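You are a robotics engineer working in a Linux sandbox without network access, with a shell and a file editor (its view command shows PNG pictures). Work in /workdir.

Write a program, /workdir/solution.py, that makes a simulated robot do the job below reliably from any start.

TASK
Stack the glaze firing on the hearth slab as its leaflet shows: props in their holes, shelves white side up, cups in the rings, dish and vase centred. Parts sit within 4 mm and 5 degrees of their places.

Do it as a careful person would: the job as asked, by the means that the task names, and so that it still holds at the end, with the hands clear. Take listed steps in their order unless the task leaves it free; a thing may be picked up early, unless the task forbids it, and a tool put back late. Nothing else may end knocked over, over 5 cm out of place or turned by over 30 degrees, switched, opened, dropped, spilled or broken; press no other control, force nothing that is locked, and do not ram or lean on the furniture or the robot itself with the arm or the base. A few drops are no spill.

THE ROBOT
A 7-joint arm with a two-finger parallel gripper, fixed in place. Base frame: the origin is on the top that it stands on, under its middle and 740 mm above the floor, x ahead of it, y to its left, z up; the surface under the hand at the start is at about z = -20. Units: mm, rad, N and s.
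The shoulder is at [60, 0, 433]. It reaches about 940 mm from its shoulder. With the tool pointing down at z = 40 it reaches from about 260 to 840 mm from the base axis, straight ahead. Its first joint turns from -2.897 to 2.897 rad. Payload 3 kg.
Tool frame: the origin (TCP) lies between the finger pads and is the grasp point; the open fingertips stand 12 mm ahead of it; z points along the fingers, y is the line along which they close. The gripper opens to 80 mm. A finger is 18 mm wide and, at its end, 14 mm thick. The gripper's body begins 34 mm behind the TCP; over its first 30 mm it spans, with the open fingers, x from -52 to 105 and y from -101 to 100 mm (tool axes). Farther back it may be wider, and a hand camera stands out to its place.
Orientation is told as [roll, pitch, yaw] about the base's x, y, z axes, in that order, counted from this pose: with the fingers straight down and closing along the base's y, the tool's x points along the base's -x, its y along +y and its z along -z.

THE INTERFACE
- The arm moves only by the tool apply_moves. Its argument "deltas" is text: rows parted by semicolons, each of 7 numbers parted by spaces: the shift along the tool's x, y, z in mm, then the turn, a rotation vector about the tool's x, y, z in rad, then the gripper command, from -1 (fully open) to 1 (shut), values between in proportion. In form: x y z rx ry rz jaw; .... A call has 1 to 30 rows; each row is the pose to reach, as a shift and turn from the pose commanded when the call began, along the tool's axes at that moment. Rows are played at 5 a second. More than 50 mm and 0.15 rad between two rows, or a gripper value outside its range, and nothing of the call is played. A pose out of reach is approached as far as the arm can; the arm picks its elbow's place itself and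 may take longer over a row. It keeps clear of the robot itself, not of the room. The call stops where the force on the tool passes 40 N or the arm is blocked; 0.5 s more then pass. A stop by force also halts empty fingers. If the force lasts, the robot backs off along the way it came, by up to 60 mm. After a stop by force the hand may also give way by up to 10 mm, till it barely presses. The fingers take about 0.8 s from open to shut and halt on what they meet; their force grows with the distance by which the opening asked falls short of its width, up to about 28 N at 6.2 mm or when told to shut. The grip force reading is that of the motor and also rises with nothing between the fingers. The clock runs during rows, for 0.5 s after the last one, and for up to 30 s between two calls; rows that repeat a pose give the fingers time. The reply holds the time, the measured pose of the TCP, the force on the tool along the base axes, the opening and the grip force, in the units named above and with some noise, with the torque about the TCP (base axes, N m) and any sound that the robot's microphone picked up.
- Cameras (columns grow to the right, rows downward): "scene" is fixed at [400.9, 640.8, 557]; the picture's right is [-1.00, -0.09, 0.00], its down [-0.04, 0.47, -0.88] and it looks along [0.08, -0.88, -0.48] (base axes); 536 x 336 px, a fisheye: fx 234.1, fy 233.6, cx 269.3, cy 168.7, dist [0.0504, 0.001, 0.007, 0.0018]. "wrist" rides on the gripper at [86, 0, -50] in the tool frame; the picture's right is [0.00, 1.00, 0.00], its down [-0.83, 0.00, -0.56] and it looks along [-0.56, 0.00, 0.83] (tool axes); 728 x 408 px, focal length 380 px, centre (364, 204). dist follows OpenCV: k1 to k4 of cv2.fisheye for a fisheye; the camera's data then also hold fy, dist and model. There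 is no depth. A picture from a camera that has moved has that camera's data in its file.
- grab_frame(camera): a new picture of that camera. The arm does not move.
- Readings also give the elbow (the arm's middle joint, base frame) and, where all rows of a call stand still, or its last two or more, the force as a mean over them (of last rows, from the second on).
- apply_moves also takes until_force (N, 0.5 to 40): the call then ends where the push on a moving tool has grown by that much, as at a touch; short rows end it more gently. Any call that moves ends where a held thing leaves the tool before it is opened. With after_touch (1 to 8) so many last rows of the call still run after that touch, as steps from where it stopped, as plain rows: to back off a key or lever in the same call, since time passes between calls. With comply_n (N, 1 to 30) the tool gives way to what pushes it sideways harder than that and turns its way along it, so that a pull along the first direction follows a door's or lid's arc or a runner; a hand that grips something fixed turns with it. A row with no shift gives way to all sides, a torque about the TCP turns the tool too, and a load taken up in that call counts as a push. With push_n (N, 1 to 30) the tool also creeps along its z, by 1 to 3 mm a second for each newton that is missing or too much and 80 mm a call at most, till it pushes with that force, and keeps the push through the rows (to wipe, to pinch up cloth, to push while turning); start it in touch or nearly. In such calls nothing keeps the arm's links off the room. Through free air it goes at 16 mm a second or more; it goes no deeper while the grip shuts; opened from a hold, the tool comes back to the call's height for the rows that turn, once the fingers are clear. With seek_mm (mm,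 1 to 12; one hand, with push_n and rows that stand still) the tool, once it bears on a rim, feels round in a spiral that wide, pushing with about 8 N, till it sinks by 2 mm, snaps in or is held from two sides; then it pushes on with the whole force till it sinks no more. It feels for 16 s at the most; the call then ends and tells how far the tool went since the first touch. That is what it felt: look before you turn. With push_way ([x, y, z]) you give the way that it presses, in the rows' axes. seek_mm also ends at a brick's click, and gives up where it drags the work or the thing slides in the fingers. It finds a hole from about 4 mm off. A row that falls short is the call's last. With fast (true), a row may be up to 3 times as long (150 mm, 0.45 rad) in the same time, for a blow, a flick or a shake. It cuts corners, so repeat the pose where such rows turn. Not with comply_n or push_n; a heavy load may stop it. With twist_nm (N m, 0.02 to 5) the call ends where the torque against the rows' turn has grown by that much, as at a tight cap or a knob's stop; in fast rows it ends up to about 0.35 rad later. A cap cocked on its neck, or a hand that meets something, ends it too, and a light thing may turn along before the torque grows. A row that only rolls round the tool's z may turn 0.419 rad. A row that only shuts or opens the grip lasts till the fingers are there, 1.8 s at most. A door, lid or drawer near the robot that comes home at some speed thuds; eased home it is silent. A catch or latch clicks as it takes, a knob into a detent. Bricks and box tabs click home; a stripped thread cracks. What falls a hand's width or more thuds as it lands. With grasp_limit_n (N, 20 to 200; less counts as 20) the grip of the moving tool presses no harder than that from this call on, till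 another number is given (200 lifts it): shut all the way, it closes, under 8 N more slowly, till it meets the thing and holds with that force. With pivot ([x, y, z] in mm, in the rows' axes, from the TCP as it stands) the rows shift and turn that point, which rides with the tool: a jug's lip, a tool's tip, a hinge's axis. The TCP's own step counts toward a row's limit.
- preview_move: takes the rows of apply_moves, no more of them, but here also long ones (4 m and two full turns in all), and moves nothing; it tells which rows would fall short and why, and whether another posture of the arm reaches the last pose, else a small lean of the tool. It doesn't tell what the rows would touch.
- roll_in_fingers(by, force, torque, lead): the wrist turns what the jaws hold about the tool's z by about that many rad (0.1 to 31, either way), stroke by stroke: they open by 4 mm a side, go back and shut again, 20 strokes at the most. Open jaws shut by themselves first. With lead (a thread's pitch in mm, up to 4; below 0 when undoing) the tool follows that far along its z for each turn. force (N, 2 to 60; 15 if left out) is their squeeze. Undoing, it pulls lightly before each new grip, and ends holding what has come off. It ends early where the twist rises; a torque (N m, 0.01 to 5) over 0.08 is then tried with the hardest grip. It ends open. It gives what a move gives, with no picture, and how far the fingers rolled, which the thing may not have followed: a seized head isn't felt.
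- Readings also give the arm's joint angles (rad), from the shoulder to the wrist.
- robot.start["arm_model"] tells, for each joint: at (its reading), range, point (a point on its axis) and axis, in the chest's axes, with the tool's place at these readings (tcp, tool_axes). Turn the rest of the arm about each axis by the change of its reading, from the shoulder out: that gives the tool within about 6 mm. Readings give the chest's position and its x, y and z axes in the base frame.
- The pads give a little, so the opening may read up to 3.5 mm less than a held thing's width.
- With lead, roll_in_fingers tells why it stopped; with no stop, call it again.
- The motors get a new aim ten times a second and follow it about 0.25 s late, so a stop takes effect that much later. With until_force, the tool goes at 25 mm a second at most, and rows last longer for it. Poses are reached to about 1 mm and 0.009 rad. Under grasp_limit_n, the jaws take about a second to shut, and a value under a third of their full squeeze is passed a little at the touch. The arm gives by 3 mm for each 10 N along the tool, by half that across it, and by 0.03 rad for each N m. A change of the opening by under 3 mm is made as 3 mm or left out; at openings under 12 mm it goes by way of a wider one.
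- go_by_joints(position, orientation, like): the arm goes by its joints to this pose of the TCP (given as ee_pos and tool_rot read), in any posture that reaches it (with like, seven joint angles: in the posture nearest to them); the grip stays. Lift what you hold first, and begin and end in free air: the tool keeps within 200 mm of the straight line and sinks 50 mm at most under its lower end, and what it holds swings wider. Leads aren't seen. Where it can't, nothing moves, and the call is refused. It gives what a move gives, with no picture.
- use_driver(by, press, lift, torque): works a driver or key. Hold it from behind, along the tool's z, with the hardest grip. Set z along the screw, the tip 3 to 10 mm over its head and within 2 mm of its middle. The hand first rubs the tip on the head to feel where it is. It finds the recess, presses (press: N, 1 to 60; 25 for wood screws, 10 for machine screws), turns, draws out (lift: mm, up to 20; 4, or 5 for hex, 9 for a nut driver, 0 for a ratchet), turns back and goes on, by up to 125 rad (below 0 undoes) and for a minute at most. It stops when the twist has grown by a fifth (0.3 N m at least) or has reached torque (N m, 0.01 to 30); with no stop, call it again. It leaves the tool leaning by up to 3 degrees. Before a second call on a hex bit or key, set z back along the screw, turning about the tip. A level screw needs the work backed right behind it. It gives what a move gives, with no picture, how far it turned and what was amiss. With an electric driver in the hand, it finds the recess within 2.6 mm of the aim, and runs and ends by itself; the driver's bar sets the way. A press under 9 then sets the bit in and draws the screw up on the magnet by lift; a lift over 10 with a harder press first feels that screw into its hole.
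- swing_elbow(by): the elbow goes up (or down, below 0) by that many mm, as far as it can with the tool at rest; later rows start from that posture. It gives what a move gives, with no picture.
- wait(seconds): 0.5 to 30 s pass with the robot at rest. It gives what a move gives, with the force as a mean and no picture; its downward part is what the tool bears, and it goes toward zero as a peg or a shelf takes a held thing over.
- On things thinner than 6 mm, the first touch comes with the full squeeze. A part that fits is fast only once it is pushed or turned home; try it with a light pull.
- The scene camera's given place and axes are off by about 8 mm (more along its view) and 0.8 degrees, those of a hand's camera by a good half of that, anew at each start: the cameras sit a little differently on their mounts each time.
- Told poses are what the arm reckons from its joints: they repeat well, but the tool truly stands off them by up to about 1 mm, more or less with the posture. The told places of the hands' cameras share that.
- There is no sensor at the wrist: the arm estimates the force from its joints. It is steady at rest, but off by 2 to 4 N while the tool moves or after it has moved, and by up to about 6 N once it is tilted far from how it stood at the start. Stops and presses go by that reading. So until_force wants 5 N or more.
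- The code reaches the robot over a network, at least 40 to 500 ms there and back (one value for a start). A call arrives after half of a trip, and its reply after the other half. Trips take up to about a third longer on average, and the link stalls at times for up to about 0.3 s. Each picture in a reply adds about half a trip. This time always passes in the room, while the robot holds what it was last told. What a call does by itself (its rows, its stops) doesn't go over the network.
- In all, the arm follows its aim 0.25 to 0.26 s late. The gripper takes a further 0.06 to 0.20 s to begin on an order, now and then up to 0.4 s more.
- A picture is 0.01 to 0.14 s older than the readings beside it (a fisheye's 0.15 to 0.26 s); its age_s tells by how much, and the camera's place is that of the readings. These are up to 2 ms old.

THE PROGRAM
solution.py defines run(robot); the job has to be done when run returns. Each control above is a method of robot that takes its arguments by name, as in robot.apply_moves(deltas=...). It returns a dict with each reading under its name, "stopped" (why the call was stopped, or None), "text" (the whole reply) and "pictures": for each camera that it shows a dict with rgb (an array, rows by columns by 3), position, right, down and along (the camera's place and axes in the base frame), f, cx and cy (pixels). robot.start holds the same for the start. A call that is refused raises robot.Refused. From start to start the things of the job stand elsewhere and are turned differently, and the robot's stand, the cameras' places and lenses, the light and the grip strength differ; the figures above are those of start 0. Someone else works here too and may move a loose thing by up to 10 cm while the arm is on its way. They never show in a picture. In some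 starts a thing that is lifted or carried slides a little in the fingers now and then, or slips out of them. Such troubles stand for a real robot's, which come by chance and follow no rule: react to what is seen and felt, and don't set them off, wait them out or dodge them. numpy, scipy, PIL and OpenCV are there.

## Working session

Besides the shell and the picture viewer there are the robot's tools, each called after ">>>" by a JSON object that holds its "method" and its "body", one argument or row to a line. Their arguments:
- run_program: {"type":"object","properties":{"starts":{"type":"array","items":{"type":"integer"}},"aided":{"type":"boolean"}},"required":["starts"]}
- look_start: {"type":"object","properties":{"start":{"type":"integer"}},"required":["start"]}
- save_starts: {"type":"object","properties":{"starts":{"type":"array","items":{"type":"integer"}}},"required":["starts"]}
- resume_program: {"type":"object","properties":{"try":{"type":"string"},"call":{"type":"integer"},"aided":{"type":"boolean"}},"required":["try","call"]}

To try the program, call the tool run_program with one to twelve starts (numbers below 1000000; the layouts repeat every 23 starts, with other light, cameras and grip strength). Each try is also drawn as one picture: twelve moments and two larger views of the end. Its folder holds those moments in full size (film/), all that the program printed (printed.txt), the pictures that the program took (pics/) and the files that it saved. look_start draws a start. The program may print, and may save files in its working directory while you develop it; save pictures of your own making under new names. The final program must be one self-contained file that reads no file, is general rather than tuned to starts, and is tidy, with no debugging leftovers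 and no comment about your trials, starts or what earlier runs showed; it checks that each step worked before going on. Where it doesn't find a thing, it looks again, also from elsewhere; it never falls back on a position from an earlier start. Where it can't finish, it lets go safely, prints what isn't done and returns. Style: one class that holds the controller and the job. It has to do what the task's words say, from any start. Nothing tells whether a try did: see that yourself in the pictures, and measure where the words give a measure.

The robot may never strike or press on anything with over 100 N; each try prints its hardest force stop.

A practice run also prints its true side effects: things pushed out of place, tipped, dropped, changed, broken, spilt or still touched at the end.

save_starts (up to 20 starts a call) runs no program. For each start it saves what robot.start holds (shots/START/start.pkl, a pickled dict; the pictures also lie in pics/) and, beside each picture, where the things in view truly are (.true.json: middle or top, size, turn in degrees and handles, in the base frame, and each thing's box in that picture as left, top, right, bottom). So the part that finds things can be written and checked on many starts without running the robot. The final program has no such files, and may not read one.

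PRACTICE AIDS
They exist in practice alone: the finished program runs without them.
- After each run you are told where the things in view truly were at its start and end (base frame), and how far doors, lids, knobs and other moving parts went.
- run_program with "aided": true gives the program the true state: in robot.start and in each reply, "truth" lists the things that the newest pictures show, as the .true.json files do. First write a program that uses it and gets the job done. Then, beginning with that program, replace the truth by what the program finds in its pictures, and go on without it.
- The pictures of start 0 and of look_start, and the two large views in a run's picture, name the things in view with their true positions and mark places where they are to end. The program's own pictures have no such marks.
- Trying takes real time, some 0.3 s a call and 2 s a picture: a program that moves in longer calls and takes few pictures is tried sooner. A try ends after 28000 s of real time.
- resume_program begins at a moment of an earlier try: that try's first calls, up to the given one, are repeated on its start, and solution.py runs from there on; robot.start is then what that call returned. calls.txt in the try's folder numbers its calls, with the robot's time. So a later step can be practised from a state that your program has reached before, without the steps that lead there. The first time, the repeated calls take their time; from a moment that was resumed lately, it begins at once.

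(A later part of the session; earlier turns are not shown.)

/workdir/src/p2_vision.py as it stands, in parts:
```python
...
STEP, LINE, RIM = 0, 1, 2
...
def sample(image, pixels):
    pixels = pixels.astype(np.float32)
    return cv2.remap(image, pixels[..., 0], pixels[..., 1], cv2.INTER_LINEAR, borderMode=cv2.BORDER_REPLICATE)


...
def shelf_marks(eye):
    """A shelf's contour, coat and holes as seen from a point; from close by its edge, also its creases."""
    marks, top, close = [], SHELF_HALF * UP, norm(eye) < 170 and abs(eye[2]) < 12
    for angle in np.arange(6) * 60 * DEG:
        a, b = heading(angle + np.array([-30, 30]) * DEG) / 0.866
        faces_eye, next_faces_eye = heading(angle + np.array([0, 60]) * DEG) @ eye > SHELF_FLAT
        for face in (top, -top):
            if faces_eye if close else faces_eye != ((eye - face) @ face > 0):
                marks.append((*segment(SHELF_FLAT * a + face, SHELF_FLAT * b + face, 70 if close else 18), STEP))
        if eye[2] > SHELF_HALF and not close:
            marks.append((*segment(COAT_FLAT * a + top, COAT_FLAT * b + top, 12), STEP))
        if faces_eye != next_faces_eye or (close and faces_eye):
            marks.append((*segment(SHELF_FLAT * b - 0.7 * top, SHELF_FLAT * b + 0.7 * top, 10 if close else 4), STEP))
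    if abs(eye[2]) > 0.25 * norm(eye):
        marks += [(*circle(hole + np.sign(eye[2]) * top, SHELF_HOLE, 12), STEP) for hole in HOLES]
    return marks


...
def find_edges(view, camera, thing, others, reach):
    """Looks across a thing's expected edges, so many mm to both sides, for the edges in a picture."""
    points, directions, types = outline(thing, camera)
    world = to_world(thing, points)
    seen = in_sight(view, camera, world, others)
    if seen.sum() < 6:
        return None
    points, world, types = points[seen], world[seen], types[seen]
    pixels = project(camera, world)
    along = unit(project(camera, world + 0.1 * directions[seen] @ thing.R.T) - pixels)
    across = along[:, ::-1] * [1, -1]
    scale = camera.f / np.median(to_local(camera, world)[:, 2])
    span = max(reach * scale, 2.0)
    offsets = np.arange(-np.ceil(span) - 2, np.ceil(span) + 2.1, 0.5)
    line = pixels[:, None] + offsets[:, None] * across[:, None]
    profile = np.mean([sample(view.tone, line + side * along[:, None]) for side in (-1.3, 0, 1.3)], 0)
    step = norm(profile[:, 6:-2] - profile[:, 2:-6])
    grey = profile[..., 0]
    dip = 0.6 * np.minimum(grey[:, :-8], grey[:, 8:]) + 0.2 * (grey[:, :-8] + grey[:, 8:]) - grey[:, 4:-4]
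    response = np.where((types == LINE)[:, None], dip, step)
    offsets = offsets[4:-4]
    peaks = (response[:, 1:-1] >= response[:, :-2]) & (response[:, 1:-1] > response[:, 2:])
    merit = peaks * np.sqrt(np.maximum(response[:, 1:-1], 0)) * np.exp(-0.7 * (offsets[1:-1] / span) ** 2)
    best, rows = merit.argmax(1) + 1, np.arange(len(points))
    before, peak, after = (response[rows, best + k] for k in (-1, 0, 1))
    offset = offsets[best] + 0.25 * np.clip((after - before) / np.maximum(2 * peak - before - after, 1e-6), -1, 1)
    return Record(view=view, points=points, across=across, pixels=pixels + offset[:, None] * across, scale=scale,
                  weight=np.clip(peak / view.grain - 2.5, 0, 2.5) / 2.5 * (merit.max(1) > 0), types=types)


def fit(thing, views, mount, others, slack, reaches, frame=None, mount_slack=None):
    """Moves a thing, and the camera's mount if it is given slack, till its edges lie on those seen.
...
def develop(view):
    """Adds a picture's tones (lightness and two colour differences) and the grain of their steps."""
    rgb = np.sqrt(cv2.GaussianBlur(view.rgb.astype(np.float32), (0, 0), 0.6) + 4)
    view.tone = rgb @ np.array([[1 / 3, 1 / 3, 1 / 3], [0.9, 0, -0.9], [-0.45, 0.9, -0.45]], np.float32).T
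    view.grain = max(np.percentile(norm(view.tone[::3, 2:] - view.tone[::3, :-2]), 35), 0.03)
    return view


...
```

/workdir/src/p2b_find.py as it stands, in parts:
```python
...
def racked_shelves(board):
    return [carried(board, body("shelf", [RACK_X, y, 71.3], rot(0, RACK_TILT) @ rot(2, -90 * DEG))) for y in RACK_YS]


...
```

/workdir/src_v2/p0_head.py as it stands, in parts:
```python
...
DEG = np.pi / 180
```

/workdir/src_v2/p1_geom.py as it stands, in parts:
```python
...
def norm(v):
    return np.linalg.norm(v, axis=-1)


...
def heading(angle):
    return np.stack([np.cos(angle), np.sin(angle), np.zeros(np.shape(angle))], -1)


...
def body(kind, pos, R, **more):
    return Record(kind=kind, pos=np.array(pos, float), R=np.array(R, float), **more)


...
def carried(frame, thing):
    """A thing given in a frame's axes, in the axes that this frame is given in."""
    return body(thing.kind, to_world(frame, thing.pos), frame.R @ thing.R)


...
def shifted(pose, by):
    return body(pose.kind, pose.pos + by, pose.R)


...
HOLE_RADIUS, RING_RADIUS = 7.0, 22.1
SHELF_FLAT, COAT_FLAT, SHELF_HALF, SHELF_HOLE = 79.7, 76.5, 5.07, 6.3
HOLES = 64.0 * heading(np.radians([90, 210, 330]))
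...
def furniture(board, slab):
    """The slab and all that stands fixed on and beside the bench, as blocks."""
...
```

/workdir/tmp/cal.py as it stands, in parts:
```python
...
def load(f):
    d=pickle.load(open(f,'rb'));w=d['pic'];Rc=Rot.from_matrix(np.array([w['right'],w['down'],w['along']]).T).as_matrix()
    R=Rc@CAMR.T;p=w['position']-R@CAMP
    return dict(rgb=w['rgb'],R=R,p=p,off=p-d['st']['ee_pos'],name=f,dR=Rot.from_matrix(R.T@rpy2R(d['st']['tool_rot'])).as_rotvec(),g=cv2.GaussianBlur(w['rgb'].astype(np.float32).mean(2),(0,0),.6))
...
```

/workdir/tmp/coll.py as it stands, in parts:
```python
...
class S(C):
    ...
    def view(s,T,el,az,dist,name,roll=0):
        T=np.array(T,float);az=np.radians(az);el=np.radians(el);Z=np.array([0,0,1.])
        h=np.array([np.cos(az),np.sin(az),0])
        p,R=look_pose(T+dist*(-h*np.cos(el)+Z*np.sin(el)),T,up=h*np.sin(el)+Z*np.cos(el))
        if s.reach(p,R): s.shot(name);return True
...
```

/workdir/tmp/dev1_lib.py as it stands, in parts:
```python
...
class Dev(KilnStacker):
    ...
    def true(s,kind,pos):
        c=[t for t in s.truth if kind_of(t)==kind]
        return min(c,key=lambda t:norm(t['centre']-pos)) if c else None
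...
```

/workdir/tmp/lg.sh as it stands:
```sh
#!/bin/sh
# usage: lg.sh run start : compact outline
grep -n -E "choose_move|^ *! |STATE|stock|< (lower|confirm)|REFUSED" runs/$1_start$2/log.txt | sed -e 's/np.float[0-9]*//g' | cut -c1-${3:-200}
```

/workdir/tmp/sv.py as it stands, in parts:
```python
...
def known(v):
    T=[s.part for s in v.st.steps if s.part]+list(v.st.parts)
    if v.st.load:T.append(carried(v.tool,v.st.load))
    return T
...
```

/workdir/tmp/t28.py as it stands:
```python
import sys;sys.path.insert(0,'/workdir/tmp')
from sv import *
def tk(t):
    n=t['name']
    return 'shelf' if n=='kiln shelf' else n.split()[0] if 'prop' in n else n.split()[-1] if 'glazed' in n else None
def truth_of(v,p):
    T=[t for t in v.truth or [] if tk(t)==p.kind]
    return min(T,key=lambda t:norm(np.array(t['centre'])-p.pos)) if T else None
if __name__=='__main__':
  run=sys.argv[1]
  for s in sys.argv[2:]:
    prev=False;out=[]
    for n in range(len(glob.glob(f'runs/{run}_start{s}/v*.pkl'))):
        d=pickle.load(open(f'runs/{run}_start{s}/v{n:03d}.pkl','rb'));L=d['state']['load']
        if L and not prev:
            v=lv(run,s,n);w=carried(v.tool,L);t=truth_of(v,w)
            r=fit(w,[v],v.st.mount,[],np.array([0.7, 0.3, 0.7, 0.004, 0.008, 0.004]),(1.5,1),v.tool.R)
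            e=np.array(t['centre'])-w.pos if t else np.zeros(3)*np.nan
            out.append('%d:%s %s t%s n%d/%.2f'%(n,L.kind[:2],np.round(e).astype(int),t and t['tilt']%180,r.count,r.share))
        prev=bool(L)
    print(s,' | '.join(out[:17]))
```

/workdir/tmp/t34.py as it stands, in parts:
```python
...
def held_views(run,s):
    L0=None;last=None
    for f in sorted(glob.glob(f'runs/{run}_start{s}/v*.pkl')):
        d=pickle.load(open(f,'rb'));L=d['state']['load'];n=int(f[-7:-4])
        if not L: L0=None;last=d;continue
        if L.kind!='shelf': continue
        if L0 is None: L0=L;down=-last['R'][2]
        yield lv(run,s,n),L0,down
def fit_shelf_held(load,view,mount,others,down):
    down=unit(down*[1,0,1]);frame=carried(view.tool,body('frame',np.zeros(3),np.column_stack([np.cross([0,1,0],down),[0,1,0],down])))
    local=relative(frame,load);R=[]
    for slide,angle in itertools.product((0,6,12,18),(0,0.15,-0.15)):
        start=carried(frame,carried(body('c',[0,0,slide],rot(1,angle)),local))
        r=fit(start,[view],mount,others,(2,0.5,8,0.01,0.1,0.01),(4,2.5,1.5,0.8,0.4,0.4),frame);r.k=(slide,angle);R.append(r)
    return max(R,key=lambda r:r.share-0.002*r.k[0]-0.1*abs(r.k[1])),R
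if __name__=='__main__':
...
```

View /workdir/tmp/m1.png

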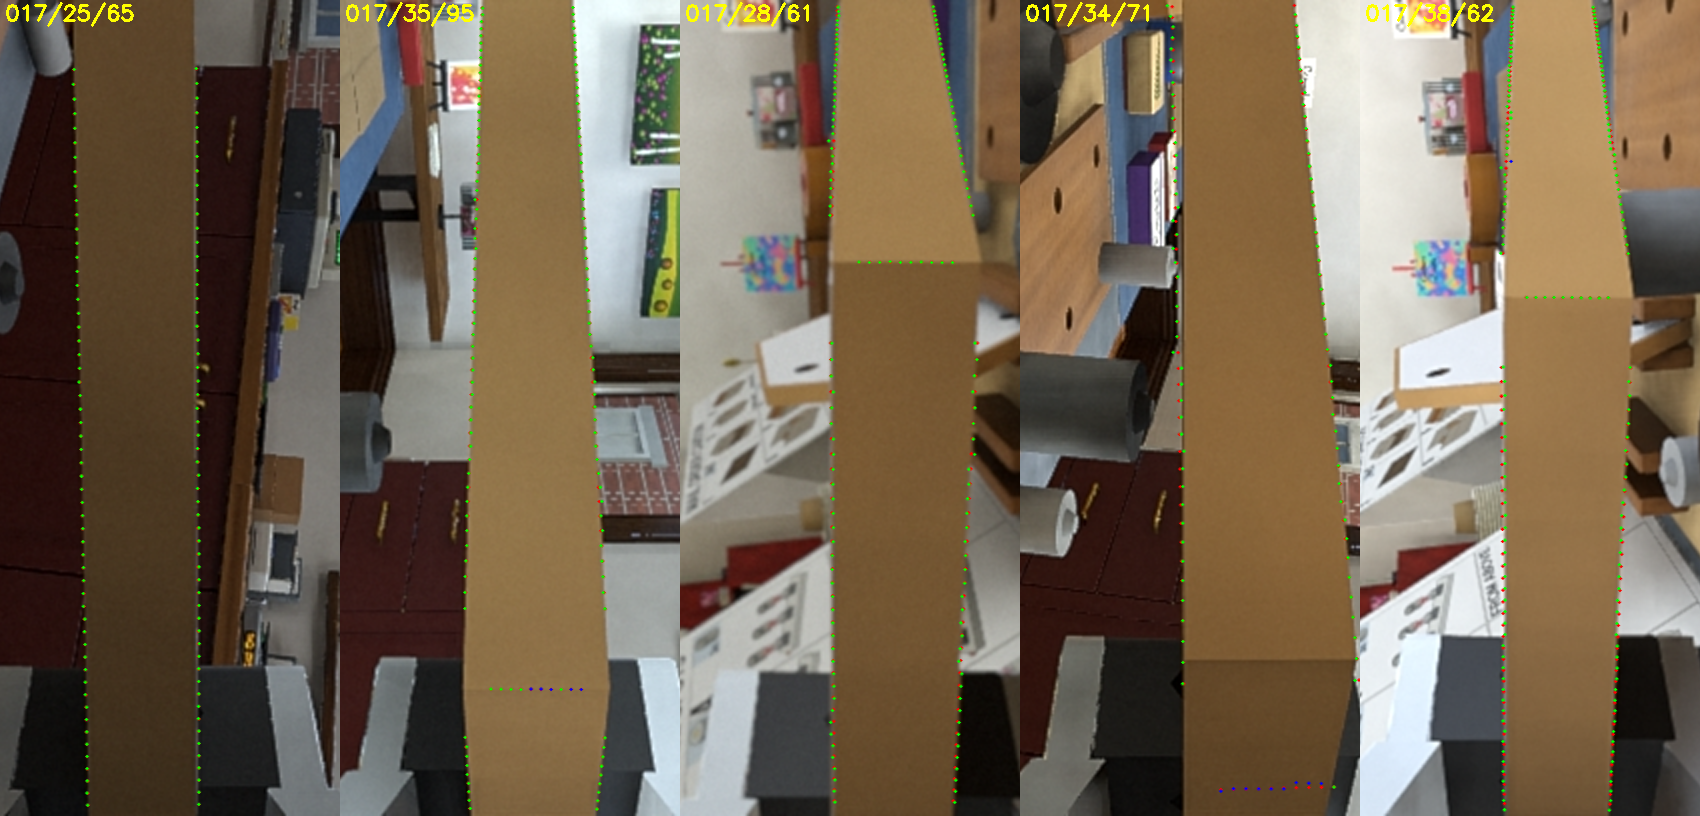

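```bash
cd /workdir; export OMP_NUM_THREADS=1; sed -i 's/10 if close else 4), STEP/20 if close else 4), STEP/' src/p2_vision.py; sed -i 's/79.7, 76.5, 5.07, 6.3/79.7, 76.5, 5.13, 6.3/' src/p1_geom.py; sed -i 's/r.share-0.002\*r.k\[0\]-0.1\*abs(r.k\[1\])/r.share-0.012*norm(r.thing.pos-load.pos)/' tmp/t34.py
python3 tmp/t34.py 017/{25,27,28,29,31,33,34,35,37,38,45} 016/1 016/3 016/7 016/9 2>&1 | awk '{print}' | grep -v -E "29 (9[7-9]|10[0-2])" | cut -c1-110 | sed -e 's/turn.*\] n/n/' | paste - - | cut -c1-200
cat > tmp/t36.py <<'E'
from t34 import *
for run,s,ns in (('017',33,(67,68,69)),('017',45,(62,63,64)),('017',28,(63,64,65))):
    V=[lv(run,s,n) for n in ns];k=V[0].st;part=[x.part for x in k.steps if x.kind=='shelf'][0]
    oth=furniture(k.board,k.slab)+[x.part for x in k.steps if x.part and x.part is not part]+k.parts;t=truth_of(V[0],part)
    print(s,np.array(t['centre'])-part.pos,t['yaw'],t['tilt'])
    for sl,re in (((4,4,4,.03,.03,.03),(7,4,2.5,1.5)),((15,15,2,.02,.02,.15),(25,16,10,6,4,2.5,1.5)),((15,15,2,.02,.02,.15),(16,10,6,4,2.5,1.5))):
      o=[];t0=time.time()
      for d in np.vstack([np.zeros(3),15*heading(np.arange(6)*60*DEG)]):
        g=shifted(part,d);r=fit(g,V,k.mount,oth,sl,re,g);o.append('%.0f/%.2f'%(norm(r.thing.pos-t['centre']),r.share))
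      print('  ',re[0],*o,'%.1fs'%(time.time()-t0))
E
python3 tmp/t36.py
```

```text
017/25 65 my2.9 true [2.6 0.2 1.2] err [-1.2 -0.3 -2. ] n112 s1.00 (0, 0.15) yawerr 0 s0	017/25 66 my2.9 true [2.5 0.1 0.8] err [-0.3 -0.2 -1.1] n114 s1.00 (6, 0) yawerr -0 s0 0
017/25 94 my2.9 true [-0.   0.2 -0.6] err [-0.6 -0.3  1.3] n162 s0.99 (0, -0.15) yawerr 	017/25 95 my2.9 true [-0.5  0.3 -1.2] err [-0.  -0.3  1.8] n162 s1.00 (6, -0.15) yawerr 
017/27 67 my-2.2 true [-0.   0.3  0.8] err [-1.5 -0.7 -0.5] n126 s0.98 (0, 0.15) yawerr 	017/27 68 my-2.2 true [0.4 0.1 1. ] err [-2.  -0.5 -0.9] n126 s0.99 (0, 0.15) yawerr -0 
017/27 96 my-2.2 true [ 0.2 -0.2  0.2] err [ 0.1 -0.3  0.7] n136 s1.00 (0, 0) yawerr 0 s	017/27 97 my-2.2 true [-0.1 -0.2  0.3] err [ 0.5 -0.2  0.8] n136 s1.00 (6, -0.15) yawerr
017/28 61 my-3.3 true [-4.   0.3  0.2] err [1.7 0.4 3.1] n160 s0.95 (0, -0.15) yawerr -1	017/28 62 my-3.3 true [-3.7  0.4  0.5] err [ 0.8 -0.1  2.4] n162 s0.97 (18, 0.15) yawerr
017/28 125 my-3.3 true [-2.9  1.1  0.1] err [ 1.6 -0.5  2.9] n156 s0.91 (0, -0.15) yawer	017/28 126 my-3.3 true [-2.2  0.4 -0. ] err [0.2 0.3 2. ] n158 s0.99 (0, -0.15) yawerr -
017/29 66 my-2.3 true [-1.6 -0.   1.2] err [ 0.1 -0.1 -0. ] n170 s0.99 (0, 0) yawerr 1 s	017/29 67 my-2.3 true [-1.   0.4  1. ] err [-0.5 -0.3  0.1] n170 s0.99 (0, -0.15) yawerr
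017/29 95 my-2.3 true [-5.4  0.4 13.8] err [-0.6 -0.   0.3] n196 s0.98 (0, 0) yawerr 0 s	017/29 96 my-2.3 true [-5.1  0.2 14.5] err [-0.8  0.3 -0.5] n196 s0.98 (0, -0.15) yawerr
017/29 103 my-2.3 true [-5.4 -0.7 13.6] err [-1.2  0.9 -0.6] n198 s0.87 (12, -0.15) yawe	017/31 60 my-3.5 true [-0.9 -0.5 -0.2] err [0.7 0.9 1. ] n148 s0.98 (0, -0.15) yawerr 0 
017/31 61 my-3.5 true [-0.9 -0.2 -0.1] err [0.3 0.5 0.5] n149 s0.96 (0, -0.15) yawerr 0 	017/31 89 my-3.5 true [-0.6 -0.3  0.2] err [-0.   0.7  0.4] n152 s0.98 (0, -0.15) yawerr
017/31 90 my-3.5 true [-0.  -0.1  0.4] err [-0.5  0.7  0.3] n152 s0.97 (0, -0.15) yawerr	017/33 65 my5.0 true [13.4  0.8 -0.5] err [-1.5 -0.6 -1.1] n106 s0.97 (0, -0.15) yawerr 
017/33 66 my5.0 true [13.7  0.5 -0.3] err [-1.8 -0.3 -1.3] n106 s0.96 (0, -0.15) yawerr 	017/34 70 my-5.3 true [-1.1  0.1  0.9] err [ 0.5 -0.6 -1. ] n128 s1.00 (18, 0.15) yawerr
017/34 71 my-5.3 true [-1.1  0.   1. ] err [ 4.  -0.8 -0.1] n124 s0.85 (18, 0) yawerr 2 	017/34 100 my-5.3 true [-0.5 -0.2  0.5] err [ 0.2 -0.2 -0.9] n131 s1.00 (18, 0.15) yawer
017/34 101 my-5.3 true [0.2 0.7 0.7] err [-0.8 -1.2 -1.3] n132 s0.99 (18, 0.15) yawerr -	017/35 63 my-1.3 true [ 0.1 -0.5  0.2] err [-0.1  0.7  0.1] n182 s0.96 (18, 0.15) yawerr
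017/35 64 my-1.3 true [-0.1  0.1  0.7] err [ 0.1  0.2 -0.2] n181 s0.99 (12, 0.15) yawerr	017/35 95 my-1.3 true [0.2 0.6 0.9] err [-2.4 -0.7 -1.9] n156 s0.94 (18, -0.15) yawerr -
017/35 96 my-1.3 true [-0.4  1.   0.6] err [-1.7 -1.  -1.4] n155 s1.00 (18, 0.15) yawerr	017/37 60 my1.4 true [-0.3 -0.   0. ] err [-0.6 -0.1  1.1] n158 s0.98 (0, -0.15) yawerr 
017/37 61 my1.4 true [-0.8  0.2  0.6] err [-0.1 -0.3  0.5] n158 s1.00 (12, -0.15) yawerr	017/37 93 my1.4 true [ 0.  -0.4 -0.7] err [-0.9 -0.   1.4] n154 s0.98 (18, 0) yawerr -0 
017/37 94 my1.4 true [-0.1 -0.1  0.1] err [-0.6 -0.3  0.7] n154 s0.99 (0, 0) yawerr 0 s0	017/38 61 my-2.9 true [-1.5 -0.8 -0.2] err [1.3 1.3 1.1] n186 s0.95 (12, 0) yawerr -1 s0
017/38 62 my-2.9 true [-1.8 -0.8 -0.2] err [1.3 1.2 1.1] n188 s0.94 (12, 0.15) yawerr -0	017/38 94 my-2.9 true [ 0.2 -0.4  0.5] err [-0.   0.3 -0.5] n182 s0.97 (12, -0.15) yawer
017/38 95 my-2.9 true [-0.2  0.4 -0.1] err [ 0.5 -0.6  0.3] n182 s0.92 (6, 0.15) yawerr 	017/45 60 my-1.8 true [15.  -0.4  7.8] err [-5.6  0.4 -1.9] n126 s0.98 (0, -0.15) yawerr
017/45 61 my-1.8 true [15.3  0.1  7.9] err [-5.5 -0.2 -1.9] n126 s1.00 (0, -0.15) yawerr	016/1 109 my3.6 true [-0.1  0.7 -0.5] err [-0.7 -1.  -0.3] n84 s0.93 (18, 0.15) yawerr 0
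016/1 110 my3.6 true [-0.1  0.2 -0.7] err [4.4 0.4 3.2] n78 s0.85 (18, 0.15) yawerr 5 s0	016/1 141 my3.6 true [1.  0.5 2.5] err [ 0.6 -0.8 -1.2] n114 s1.00 (0, 0) yawerr 0 s0 1.
016/1 142 my3.6 true [1.  0.9 2. ] err [ 0.7 -1.5 -0.8] n114 s0.99 (18, -0.15) yawerr 1 	016/3 57 my-1.2 true [ 1.4  0.2 -0.4] err [-1.8 -0.4  0.4] n150 s0.99 (12, 0.15) yawerr -0 
016/3 58 my-1.2 true [ 1.6 -0.5  0.6] err [-2.4  0.4 -0.7] n150 s0.98 (12, 0.15) yawerr 	016/7 56 my2.4 true [1.3 0.7 0.2] err [ 0.1 -0.5 -0.1] n102 s1.00 (0, -0.15) yawerr 0 s0 0.
016/7 57 my2.4 true [0.9 0.6 0.2] err [ 0.4 -0.5 -0.2] n102 s0.99 (0, -0.15) yawerr 0 s0 0.	016/9 56 my0.9 true [-1.8  1.5  0.7] err [-0.4 -1.2 -0.9] n162 s0.94 (18, 0.15) yawerr -
016/9 57 my0.9 true [-1.6  0.9  0.5] err [-0.5 -0.9 -0.8] n162 s0.98 (18, 0.15) yawerr -	
33 [-13.72  -5.37   4.  ] -95.0 0
   7 12/0.16 28/0.06 28/0.11 16/0.14 4/0.29 6/0.33 23/0.09 0.4s
   25 1/0.97 1/0.97 3/0.35 1/0.97 1/0.97 1/0.97 1/0.97 0.7s
   16 1/0.97 21/0.19 24/0.13 4/0.36 1/0.97 1/0.97 17/0.17 0.6s
45 [-16.29   3.83   4.  ] -99.0 0
   7 17/0.14 31/0.15 26/0.08 7/0.28 3/0.40 19/0.15 29/0.06 0.4s
   25 1/0.97 23/0.23 1/0.97 1/0.97 1/0.97 1/0.97 1/0.97 0.8s
   16 1/0.97 30/0.23 18/0.11 1/0.97 1/0.97 5/0.45 24/0.11 0.6s
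28 [ 2.08 -3.39  2.  ] -103.0 2
   7 2/0.92 9/0.23 17/0.15 21/0.14 19/0.21 11/0.27 5/0.29 0.4s
   25 2/0.92 2/0.92 2/0.92 2/0.92 2/0.92 2/0.92 2/0.92 0.8s
   16 2/0.92 2/0.92 2/0.92 2/0.93 2/0.92 2/0.92 2/0.92 0.6s
```

```bash
cd /workdir; tmp/lg.sh 017 28 190 | sed -n '18,80p'; tmp/lg.sh 017 42 220 | sed -n '8,24p'
```

```text
397:    . choose_move move cup[470.9 199.6  12.5][0. 0. 1.] -> cup[477.9 353.   37.5][0. 0. 1.] cost 0.4 lean 0 1.4s
456:< confirm True
457:STATE 215 cpu 100
458:    . choose_move move cup[825.2 257.7  12.5][0. 0. 1.] -> cup[498.4 430.   37.5][0. 0. 1.] cost 2.3 lean 20 3.0s
538:   stock slab slab[465.9 397.4  17. ][ 0. -0.  1.] placed [('tall', '[-0.2  2.   0. ]t0'), ('tall', '[-1.2  1.   0. ]t0'), ('tall', '[-0.8  1.2  0. ]t180'), ('cup', '[-1.5  1.2  0.5]t0')
546:STATE 249 cpu 104
547:    . choose_move move shelf[170.  504.   71.4][0.7  0.7  0.17] -> shelf[465.9 397.4  92. ][0. 0. 1.] cost 5.1 lean 90 0.6s
625:   stock slab slab[465.9 397.4  17. ][ 0. -0.  1.] placed [('tall', '[-0.2  1.   0. ]t0'), ('tall', '[-1.2  1.   0. ]t0'), ('tall', '[-0.8  2.2  0. ]t180'), ('cup', '[-1.5  1.2  0.5]t0')
632:STATE 284 cpu 106
633:    . choose_move move short[464.5 567.1   5.6][-0.69  0.72  0.02] -> short[420.8 352.  119.5][0. 0. 1.] cost 3.7 lean 80 7.7s
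719:   stock slab slab[465.9 397.4  17. ][ 0. -0.  1.] placed [('tall', '[-0.2  1.   0. ]t0'), ('tall', '[-1.2  1.   0. ]t0'), ('tall', '[-0.8  2.2  0. ]t180'), ('cup', '[-1.5  1.2  0.5]t0')
726:STATE 326 cpu 115
727:    . choose_move move short[616.3 526.5  -6.6][0.73 0.68 0.04] -> short[527.8 381.  119.5][0. 0. 1.] cost 4.4 lean 80 3.3s
801:   stock slab slab[465.9 397.4  17. ][ 0. -0.  1.] placed [('tall', '[-0.2  2.   0. ]t0'), ('tall', '[-1.2  1.   0. ]t0'), ('tall', '[-0.8  2.2  0. ]t180'), ('cup', '[-1.5  1.2  0.5]t0')
807:STATE 362 cpu 119
808:    . choose_move move short[423.5 349.6 123.6][0. 0. 1.] -> short[420.8 352.  119.5][0. 0. 1.] cost 0.3 lean 0 0.8s
869:< confirm False
891:   stock slab slab[465.9 397.4  17. ][ 0. -0.  1.] placed [('tall', '[-0.2  1.   0. ]t0'), ('tall', '[-1.2  1.   0. ]t1'), ('tall', '[-0.8  2.2  0. ]t180'), ('cup', '[-1.5  1.2  0.5]t0')
897:STATE 399 cpu 121
898:    . choose_move move short[423.1 351.1 123.6][0. 0. 1.] -> short[420.8 352.  119.5][0. 0. 1.] cost 0.1 lean 0 0.2s
960:< confirm False
982:   stock slab slab[465.9 397.4  17. ][ 0. -0.  1.] placed [('tall', '[-0.2  1.   0. ]t0'), ('tall', '[-1.2  1.   0. ]t0'), ('tall', '[-0.8  2.2  0. ]t180'), ('cup', '[-1.5  1.2  0.5]t0')
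988:STATE 437 cpu 123
989:    . choose_move move short[423.3 350.  123.6][0. 0. 1.] -> short[420.8 352.  119.5][0. 0. 1.] cost 0.1 lean 0 0.2s
1050:< confirm False
1072:   stock slab slab[465.9 397.4  17. ][ 0. -0.  1.] placed [('tall', '[-1.2  2.   0. ]t0'), ('tall', '[-1.2  1.   0. ]t0'), ('tall', '[-0.8  2.2  0. ]t180'), ('cup', '[-1.5  1.2  0.5]t0'
1078:STATE 475 cpu 124
1079:    . choose_move move short[422.9 349.6 119.6][0. 0. 1.] -> short[420.8 352.  119.5][0. 0. 1.] cost 0.1 lean 0 0.2s
1130:< confirm True
1131:STATE 497 cpu 125
1132:    . choose_move move short[212.4 662.6  18.5][0. 0. 1.] -> short[449.2 459.2 119.5][0. 0. 1.] cost 0.8 lean 10 1.4s
1190:< confirm True
1191:STATE 523 cpu 126
1192:    . choose_move move dish[633.2  98.3   7. ][0. 0. 1.] -> dish[465.9 397.4 112. ][0. 0. 1.] cost 0.7 lean 0 1.0s
1268:   stock slab slab[465.9 397.4  17. ][ 0. -0.  1.] placed [('tall', '[-1.2  2.   0. ]t0'), ('tall', '[-1.2  1.   0. ]t0'), ('tall', '[-0.8  1.2  0. ]t180'), ('cup', '[-1.5  1.2  0.5]t0'
1271:STATE 557 cpu 129
1272:    . choose_move move shelf[230.2 564.3  71.7][0.7  0.69 0.17] -> shelf[465.9 397.4 147. ][0. 0. 1.] cost 2.1 lean 90 0.2s
1343:   stock slab slab[465.9 397.4  17. ][ 0. -0.  1.] placed [('tall', '[-1.2  2.   0. ]t0'), ('tall', '[-1.2  1.   0. ]t0'), ('tall', '[-0.8  1.2  0. ]t180'), ('cup', '[-1.5  1.2  0.5]t0'
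1345:STATE 591 cpu 130
1346:    . choose_move move vase[666.9 183.4  33. ][0. 0. 1.] -> vase[465.9 397.4 193. ][0. 0. 1.] cost 0.5 lean 0 0.5s
1411:   stock slab slab[465.9 397.4  17. ][ 0. -0.  1.] placed [('tall', '[-1.2  2.   0. ]t0'), ('tall', '[-1.2  1.   0. ]t0'), ('tall', '[-0.8  1.2  0. ]t180'), ('cup', '[-1.5  1.2  0.5]t0'
195:STATE 104 cpu 26
196:    . choose_move move tall[276.7 606.3  31. ][0. 0. 1.] -> tall[522.5 387.1  52. ][0. 0. 1.] cost 0.3 lean 0 0.8s
251:< confirm True
252:STATE 130 cpu 27
253:    . choose_move move cup[747.5 147.6  12.5][0. 0. 1.] -> cup[494.6 337.2  37.5][0. 0. 1.] cost 0.5 lean 0 4.9s
313:< confirm True
314:STATE 156 cpu 32
315:    . choose_move move cup[806.7  64.2  12.5][0. 0. 1.] -> cup[550.9 280.8  37.5][0. 0. 1.] cost 0.8 lean 0 5.1s
375:< confirm True
376:STATE 182 cpu 39
377:    . choose_move None 0.6s
399:   stock slab slab[539.  325.2  17. ][-0. -0.  1.] placed [('tall', '[1.7 1.  0. ]t0'), ('tall', '[ 0.8 -0.4  0. ]t0'), ('tall', '[0.5 0.1 0. ]t0'), ('cup', '[0.6 1.2 0.5]t0'), ('cup', '[0.9 0.8 0.5]t0')] missing {}
408:STATE 193 cpu 40
409:    . choose_move None 0.6s
430:   stock slab slab[539.  325.2  17. ][-0. -0.  1.] placed [('tall', '[1.7 1.  0. ]t0'), ('tall', '[ 0.8 -0.4  0. ]t0'), ('tall', '[0.5 0.1 0. ]t0'), ('cup', '[0.6 1.2 0.5]t0'), ('cup', '[0.9 0.8 0.5]t0')] missing {}
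439:STATE 203 cpu 41
440:    . choose_move None 0.6s
```

```bash
cd /workdir; export OMP_NUM_THREADS=1; cat > tmp/t37.py <<'E'
import t34,world,sv
from t34 import *
D=[]
for a in '017/25 017/27 017/28 017/29 017/31 017/33 017/34 017/35 017/37 017/38 016/1 016/3 016/7 016/9'.split():
    run,s=a.split('/')
    for v,L,down in held_views(run,s):
        if s=='29' and v.n>96: continue
        w=carried(v.tool,L);t=truth_of(v,w)
        if t: D.append((a,v,w,down,np.array(t['centre'])))
def dev(view,g):
    rgb=cv2.GaussianBlur(((view.rgb.astype(np.float32)+4)/128)**g,(0,0),0.6)*5.6/g if g!=0.5 else np.sqrt(cv2.GaussianBlur(view.rgb.astype(np.float32), (0, 0), 0.6) + 4)
    view.tone = rgb @ np.array([[1 / 3, 1 / 3, 1 / 3], [0.9, 0, -0.9], [-0.45, 0.9, -0.45]], np.float32).T
    view.grain = max(np.percentile(norm(view.tone[::3, 2:] - view.tone[::3, :-2]), 35), 0.03)
for g in (0.5,1.0,1.5,2.2):
    E=[]
    for a,v,w,down,c in D:
        dev(v,g);k=v.st;oth=furniture(k.board,k.slab)+[x.part for x in k.steps if x.part]+k.parts
        r,R=fit_shelf_held(w,v,k.mount,oth,down);E.append(np.r_[(r.thing.pos-c)@v.tool.R,r.share])
    E=np.array(E);print(g,'median',np.median(E,0),'sd',E.std(0),'mad',1.48*np.median(np.abs(E-np.median(E,0)),0));print('   z',E[::2,2].round(1));print('   x',E[::2,0].round(1))
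E
python3 tmp/t37.py
```

```text
0.5 median [-0.06 -0.27  0.02  0.98] sd [1.31 0.61 1.24 0.03] mad [0.82 0.54 1.3  0.02]
   z [-2.   1.3 -0.5  0.7  3.1  2.9 -0.   0.3  1.   0.4 -1.1 -1.  -0.9  0.1 -1.9  1.1  1.4  1.1 -0.5 -0.3 -1.2  0.4 -0.1 -0.9]
   x [-1.2 -0.6 -1.5  0.1  1.7  1.6  0.1 -0.6  0.7 -0.  -1.5  0.5  0.2 -0.1 -2.4 -0.6 -0.9  1.3 -0.  -0.7  0.6 -1.8  0.1 -0.4]
1.0 median [-0.21 -0.27  0.11  0.99] sd [1.04 0.59 0.95 0.03] mad [0.74 0.54 1.06 0.01]
   z [-1.8  1.3 -0.3  0.6  2.1  1.7 -0.   0.1  0.7  0.3 -0.8 -0.8 -0.8  0.1 -1.5  1.2  1.4  0.2 -0.5  0.  -1.4  0.6  0.2 -0.7]
   x [-1.4 -0.6 -1.2 -0.1  1.   0.9 -0.  -0.5  0.4 -0.  -1.1  0.9  0.3 -0.3 -2.  -0.6 -0.9  0.7 -0.2 -0.4  0.4 -1.8  0.3 -0.5]
1.5 median [-0.27 -0.26  0.11  0.99] sd [1.   0.59 0.85 0.03] mad [0.72 0.53 0.89 0.01]
   z [-1.8  1.1 -0.2  0.6  1.5  1.4 -0.   0.1  0.4  0.2 -0.5 -0.8 -0.7  0.2 -1.2  1.2  1.5  0.3 -0.5  0.3 -1.6  0.7  0.3 -0.6]
   x [-1.6 -0.8 -1.1 -0.2  0.5  0.8 -0.  -0.4  0.2 -0.  -0.8  0.9  0.4 -0.4 -1.6 -0.5 -0.8  0.5 -0.3 -0.3  0.2 -1.7  0.4 -0.5]
2.2 median [-0.31 -0.25  0.05  0.99] sd [0.97 0.59 0.78 0.02] mad [0.52 0.56 0.83 0.01]
   z [-1.6  0.9 -0.2  0.6  1.3  1.2 -0.   0.   0.2  0.  -0.2 -0.6 -0.6  0.3 -0.8  1.3  1.5  0.1 -0.5  0.5 -1.7  0.9  0.4 -0.7]
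   x [-1.6 -1.  -1.2 -0.3  0.2  0.8 -0.1 -0.4 -0.  -0.1 -0.4  0.9  0.4 -0.4 -1.1 -0.5 -0.8  0.3 -0.4 -0.1  0.1 -1.7  0.4 -0.7]
```

```bash
cd /workdir; export OMP_NUM_THREADS=1; cat tmp/t30.py; python3 - <<'E'
p='src/p2_vision.py';s=open(p).read()
old=s[s.index("    profile = np.mean([sample(view.tone, line"):s.index("    return Record(view=view, points=points, across=across")]
new='''    tone, light = (np.mean([sample(image, line + side * along[:, None]) for side in (-1.3, 0, 1.3)], 0)
                   for image in (view.tone, view.light))
    grey, lines = tone[..., 0], (types == LINE)[:, None]
    dip = 0.6 * np.minimum(grey[:, :-8], grey[:, 8:]) + 0.2 * (grey[:, :-8] + grey[:, 8:]) - grey[:, 4:-4]
    response, true_response = (np.where(lines, dip, norm(p[:, 6:-2] - p[:, 2:-6])) for p in (tone, light))
    offsets, rows = offsets[4:-4], np.arange(len(points))
    peaks = (response[:, 1:-1] >= response[:, :-2]) & (response[:, 1:-1] > response[:, 2:])
    merit = peaks * np.sqrt(np.maximum(response[:, 1:-1], 0)) * np.exp(-0.7 * (offsets[1:-1] / span) ** 2)
    best = merit.argmax(1) + 1
    weight = np.clip(response[rows, best] / view.grain - 2.5, 0, 2.5) / 2.5 * (merit.max(1) > 0)
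    about = np.clip(best[:, None] + np.arange(-2, 3), 1, len(offsets) - 2)
    best = about[rows, true_response[rows[:, None], about].argmax(1)]
    before, peak, after = (true_response[rows, best + k] for k in (-1, 0, 1))
    offset = offsets[best] + 0.25 * np.clip((after - before) / np.maximum(2 * peak - before - after, 1e-6), -1, 1)
'''
s=s.replace(old,new).replace("weight=np.clip(peak / view.grain - 2.5, 0, 2.5) / 2.5 * (merit.max(1) > 0), types=types)","weight=weight)")
s=s.replace('''    """Adds a picture's tones (lightness and two colour differences) and the grain of their steps."""
''','''    """Adds a picture's tones, in which edges are found, their grain, and its light, in which a blur leaves them true."""
    view.light = cv2.GaussianBlur((view.rgb.astype(np.float32) / 64) ** 2.2, (0, 0), 0.6)
''')
open(p,'w').write(s)
E
grep -n "types" src/*.py | cut -c1-140; sed -i 's/for g in (0.5,1.0,1.5,2.2):/for g in (0.5,):/' tmp/t37.py; python3 tmp/t37.py
```

```text
import sys;sys.path.insert(0,'/workdir/tmp')
from t28 import *
D=[]
for run,s in [('016',s) for s in (1,3,7,9,13)]:
    L0=None;seen={}
    for n in range(len(glob.glob(f'runs/{run}_start{s}/v*.pkl'))):
        d=pickle.load(open(f'runs/{run}_start{s}/v{n:03d}.pkl','rb'));L=d['state']['load']
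        if not L: L0=None;continue
        if L0 is None: L0=L;k=0;seen[L.kind]=seen.get(L.kind,0)+1
        k+=1
        if k<=2 and seen[L.kind]<=5 and not(L.kind=='dish' and seen[L.kind]>3): D.append((run,s,n,L0))
pickle.dump(D,open('tmp/held.pkl','wb'))
rows={}
for run,s,n,L in D:
    v=lv(run,s,n);w=carried(v.tool,L);m=v.st.mount;O=furniture(v.st.board,v.st.slab)+known(v)[:-1]
    a=fit(w,[v],m,O,np.array([3,.4,3,.004,.006,.004]),(3,2,1.2),v.tool.R)
    b=fit(w,[v],m,O,np.array([3,.4,3,.004,.08,.004]),(3,2,1.2,1),v.tool.R)
    lean=np.degrees(np.arccos(abs(L.R[2,2])))
    key=(L.kind,'top' if lean<35 else 'side')
    rows.setdefault(key,[]).append([*((a.thing.pos-w.pos)@v.tool.R),a.share,a.count,*((b.thing.pos-w.pos)@v.tool.R)[[0,2]],np.degrees(turn_of(b.thing.R@w.R.T)@v.tool.R[:,1]),b.share])
np.set_printoptions(precision=2,linewidth=150)
for key,r in sorted(rows.items()):
    r=np.array(r);print(key,len(r));print('  mean',r.mean(0));print('  min ',r.min(0));print('  max ',r.max(0))
src/p0_head.py:13:from types import SimpleNamespace as Record
src/p2_vision.py:143:    """The edges that a camera should see of a thing: points and directions in its axes, and their types."""
src/p2_vision.py:146:    points, directions, types = zip(*marks)
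src/p2_vision.py:147:    return np.vstack(points), np.vstack(directions), np.repeat(types, [len(p) for p in points])
src/p2_vision.py:152:    points, directions, types = outline(thing, camera)
src/p2_vision.py:157:    points, world, types = points[seen], world[seen], types[seen]
src/p2_vision.py:167:    grey, lines = tone[..., 0], (types == LINE)[:, None]
0.5 median [-0.23 -0.25  0.16  0.98] sd [0.99 0.58 0.82 0.03] mad [0.66 0.49 0.82 0.02]
   z [-1.8  0.9 -0.1  0.7  1.4  1.3 -0.  -0.1  0.4  0.2 -0.3 -0.7 -0.6  0.3 -1.   1.2  1.5  0.3 -0.5  0.5 -1.6  0.9  0.2 -0.7]
   x [-1.7 -0.9 -1.  -0.2  0.4  0.8 -0.  -0.5  0.1 -0.1 -0.6  0.9  0.4 -0.3 -1.4 -0.5 -0.8  0.5 -0.4  0.   0.2 -1.7  0.3 -0.7]
```

```bash
cd /workdir; export OMP_NUM_THREADS=1; cat > tmp/t38.py <<'E'
from t34 import *
import world
rows={}
for s in (25,27,28,29,31,33,34,35,37,38,45):
    run='017';V=[lv(run,s,n) for n in range(1,26)];V=[v for v in V if v.st.board is not None and v.st.reference is None];k=lv(run,s,30).st
    fine=fit(k.slab,V,k.mount,racked_shelves(k.board),(10,10,.05,.001,.001,.03),(2.5,1.5,1),mount_slack=(8,8,10,.012,.012,.012,2));m=fine.mount
    print(s,len(V),'dslab',fine.thing.pos-k.slab.pos,'dm',(m-k.mount)*[1,1,1,1e3,1e3,1e3,1],'s%.2f'%fine.share)
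    L0=None
    for n in range(20,len(glob.glob(f'runs/{run}_start{s}/v*.pkl'))):
        d=pickle.load(open(f'runs/{run}_start{s}/v{n:03d}.pkl','rb'));L=d['state']['load']
        if not L: L0=None;continue
        if L0 is None: L0=L;c=0
        c+=1
        if c>2 or L.kind=='shelf': continue
        v=lv(run,s,n);w=carried(v.tool,L0);t=truth_of(v,w)
        if not t or norm(w.pos-t['centre'])>5: continue
        O=furniture(v.st.board,v.st.slab)+known(v)[:-1]
        a=fit(w,[v],m,O,np.array([3,.4,3,.004,.006,.004]),(3,2,1.2,.8),body('f',w.pos,v.tool.R))
        lean=np.degrees(np.arccos(abs(L.R[2,2])));key=(L.kind,'top' if lean<35 else 'side')
        rows.setdefault(key,[]).append([*((w.pos-t['centre'])@v.tool.R),*((a.thing.pos-t['centre'])@v.tool.R),a.share,a.count])
np.set_printoptions(precision=2,linewidth=150)
for key,r in sorted(rows.items()):
    r=np.array(r);print(key,len(r));print('  mean',r.mean(0));print('  sd  ',r.std(0))
E
python3 tmp/t38.py
```

```text
25 18 dslab [ 0.02 -0.   -0.  ] dm [ 0.08  0.   -0.14  0.01 -0.    0.06  0.13] s1.00
27 18 dslab [ 0.05  0.02 -0.01] dm [ 0.19  0.01 -0.3  -0.07 -0.07 -0.06  0.3 ] s0.99
28 18 dslab [ 0.04  0.04 -0.01] dm [ 0.    0.12 -0.2   0.26 -0.43 -0.29  0.01] s0.97
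29 18 dslab [ 0.01 -0.   -0.  ] dm [ 0.14  0.   -0.15 -0.11  0.   -0.02  0.23] s0.99
31 18 dslab [ 0.04  0.01 -0.01] dm [ 0.1  -0.04 -0.15 -0.09  0.11  0.02  0.16] s1.00
33 18 dslab [0.04 0.01 0.  ] dm [ 0.16 -0.02 -0.27 -0.02  0.08  0.    0.3 ] s0.98
34 18 dslab [ 0.04  0.01 -0.  ] dm [ 0.2  -0.01 -0.27 -0.07  0.06 -0.05  0.37] s0.99
35 18 dslab [ 0.03  0.   -0.02] dm [ 0.13 -0.01 -0.17 -0.06  0.05 -0.01  0.22] s1.00
37 18 dslab [ 0.01  0.01 -0.01] dm [ 0.01 -0.   -0.01 -0.    0.   -0.01  0.02] s0.99
38 18 dslab [ 0.03  0.01 -0.01] dm [ 0.08 -0.06 -0.29  0.25  0.13  0.03  0.22] s0.99
45 18 dslab [ 0.06 -0.02 -0.01] dm [ 0.18 -0.02 -0.21 -0.21  0.08 -0.09  0.19] s0.99
('cup', 'side') 14
  mean [ 0.09 -0.17 -0.7   1.03 -0.15 -1.49  0.76 59.  ]
  sd   [ 0.6   0.53  0.72  0.7   0.57  0.79  0.11 13.58]
('cup', 'top') 60
  mean [ 0.12 -0.14 -0.38  0.21 -0.09 -0.77  0.92 36.5 ]
  sd   [ 0.75  0.56  0.44  0.7   0.53  0.64  0.08 13.48]
('dish', 'top') 16
  mean [ 0.22  0.03  0.07  0.93  0.18 -1.4   0.89 45.56]
  sd   [ 0.74  0.68  0.59  0.71  0.63  0.56  0.23 15.56]
('short', 'side') 18
  mean [ 0.41 -0.19 -0.7  -0.07 -0.1  -0.73  0.76 28.44]
  sd   [ 0.72  0.5   0.97  0.67  0.44  1.17  0.35 17.45]
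('short', 'top') 44
  mean [ 0.03  0.07 -0.08 -0.01  0.21 -0.62  0.92 26.45]
  sd   [0.65 0.61 0.36 0.73 0.54 0.48 0.15 3.38]
('tall', 'side') 42
  mean [ 0.11  0.14 -0.5  -0.06  0.23 -0.85  0.93 36.26]
  sd   [ 0.8   0.63  0.55  0.73  0.51  0.68  0.07 16.42]
('tall', 'top') 38
  mean [ 0.34 -0.2   0.03  0.15 -0.02 -0.33  0.99 40.  ]
  sd   [0.68 0.67 0.36 0.55 0.48 0.58 0.02 3.16]
('vase', 'top') 16
  mean [-0.2  -0.42  0.42 -0.15 -0.15 -0.73  0.92 70.56]
  sd   [0.68 0.55 0.42 0.57 0.43 0.41 0.04 5.12]
```

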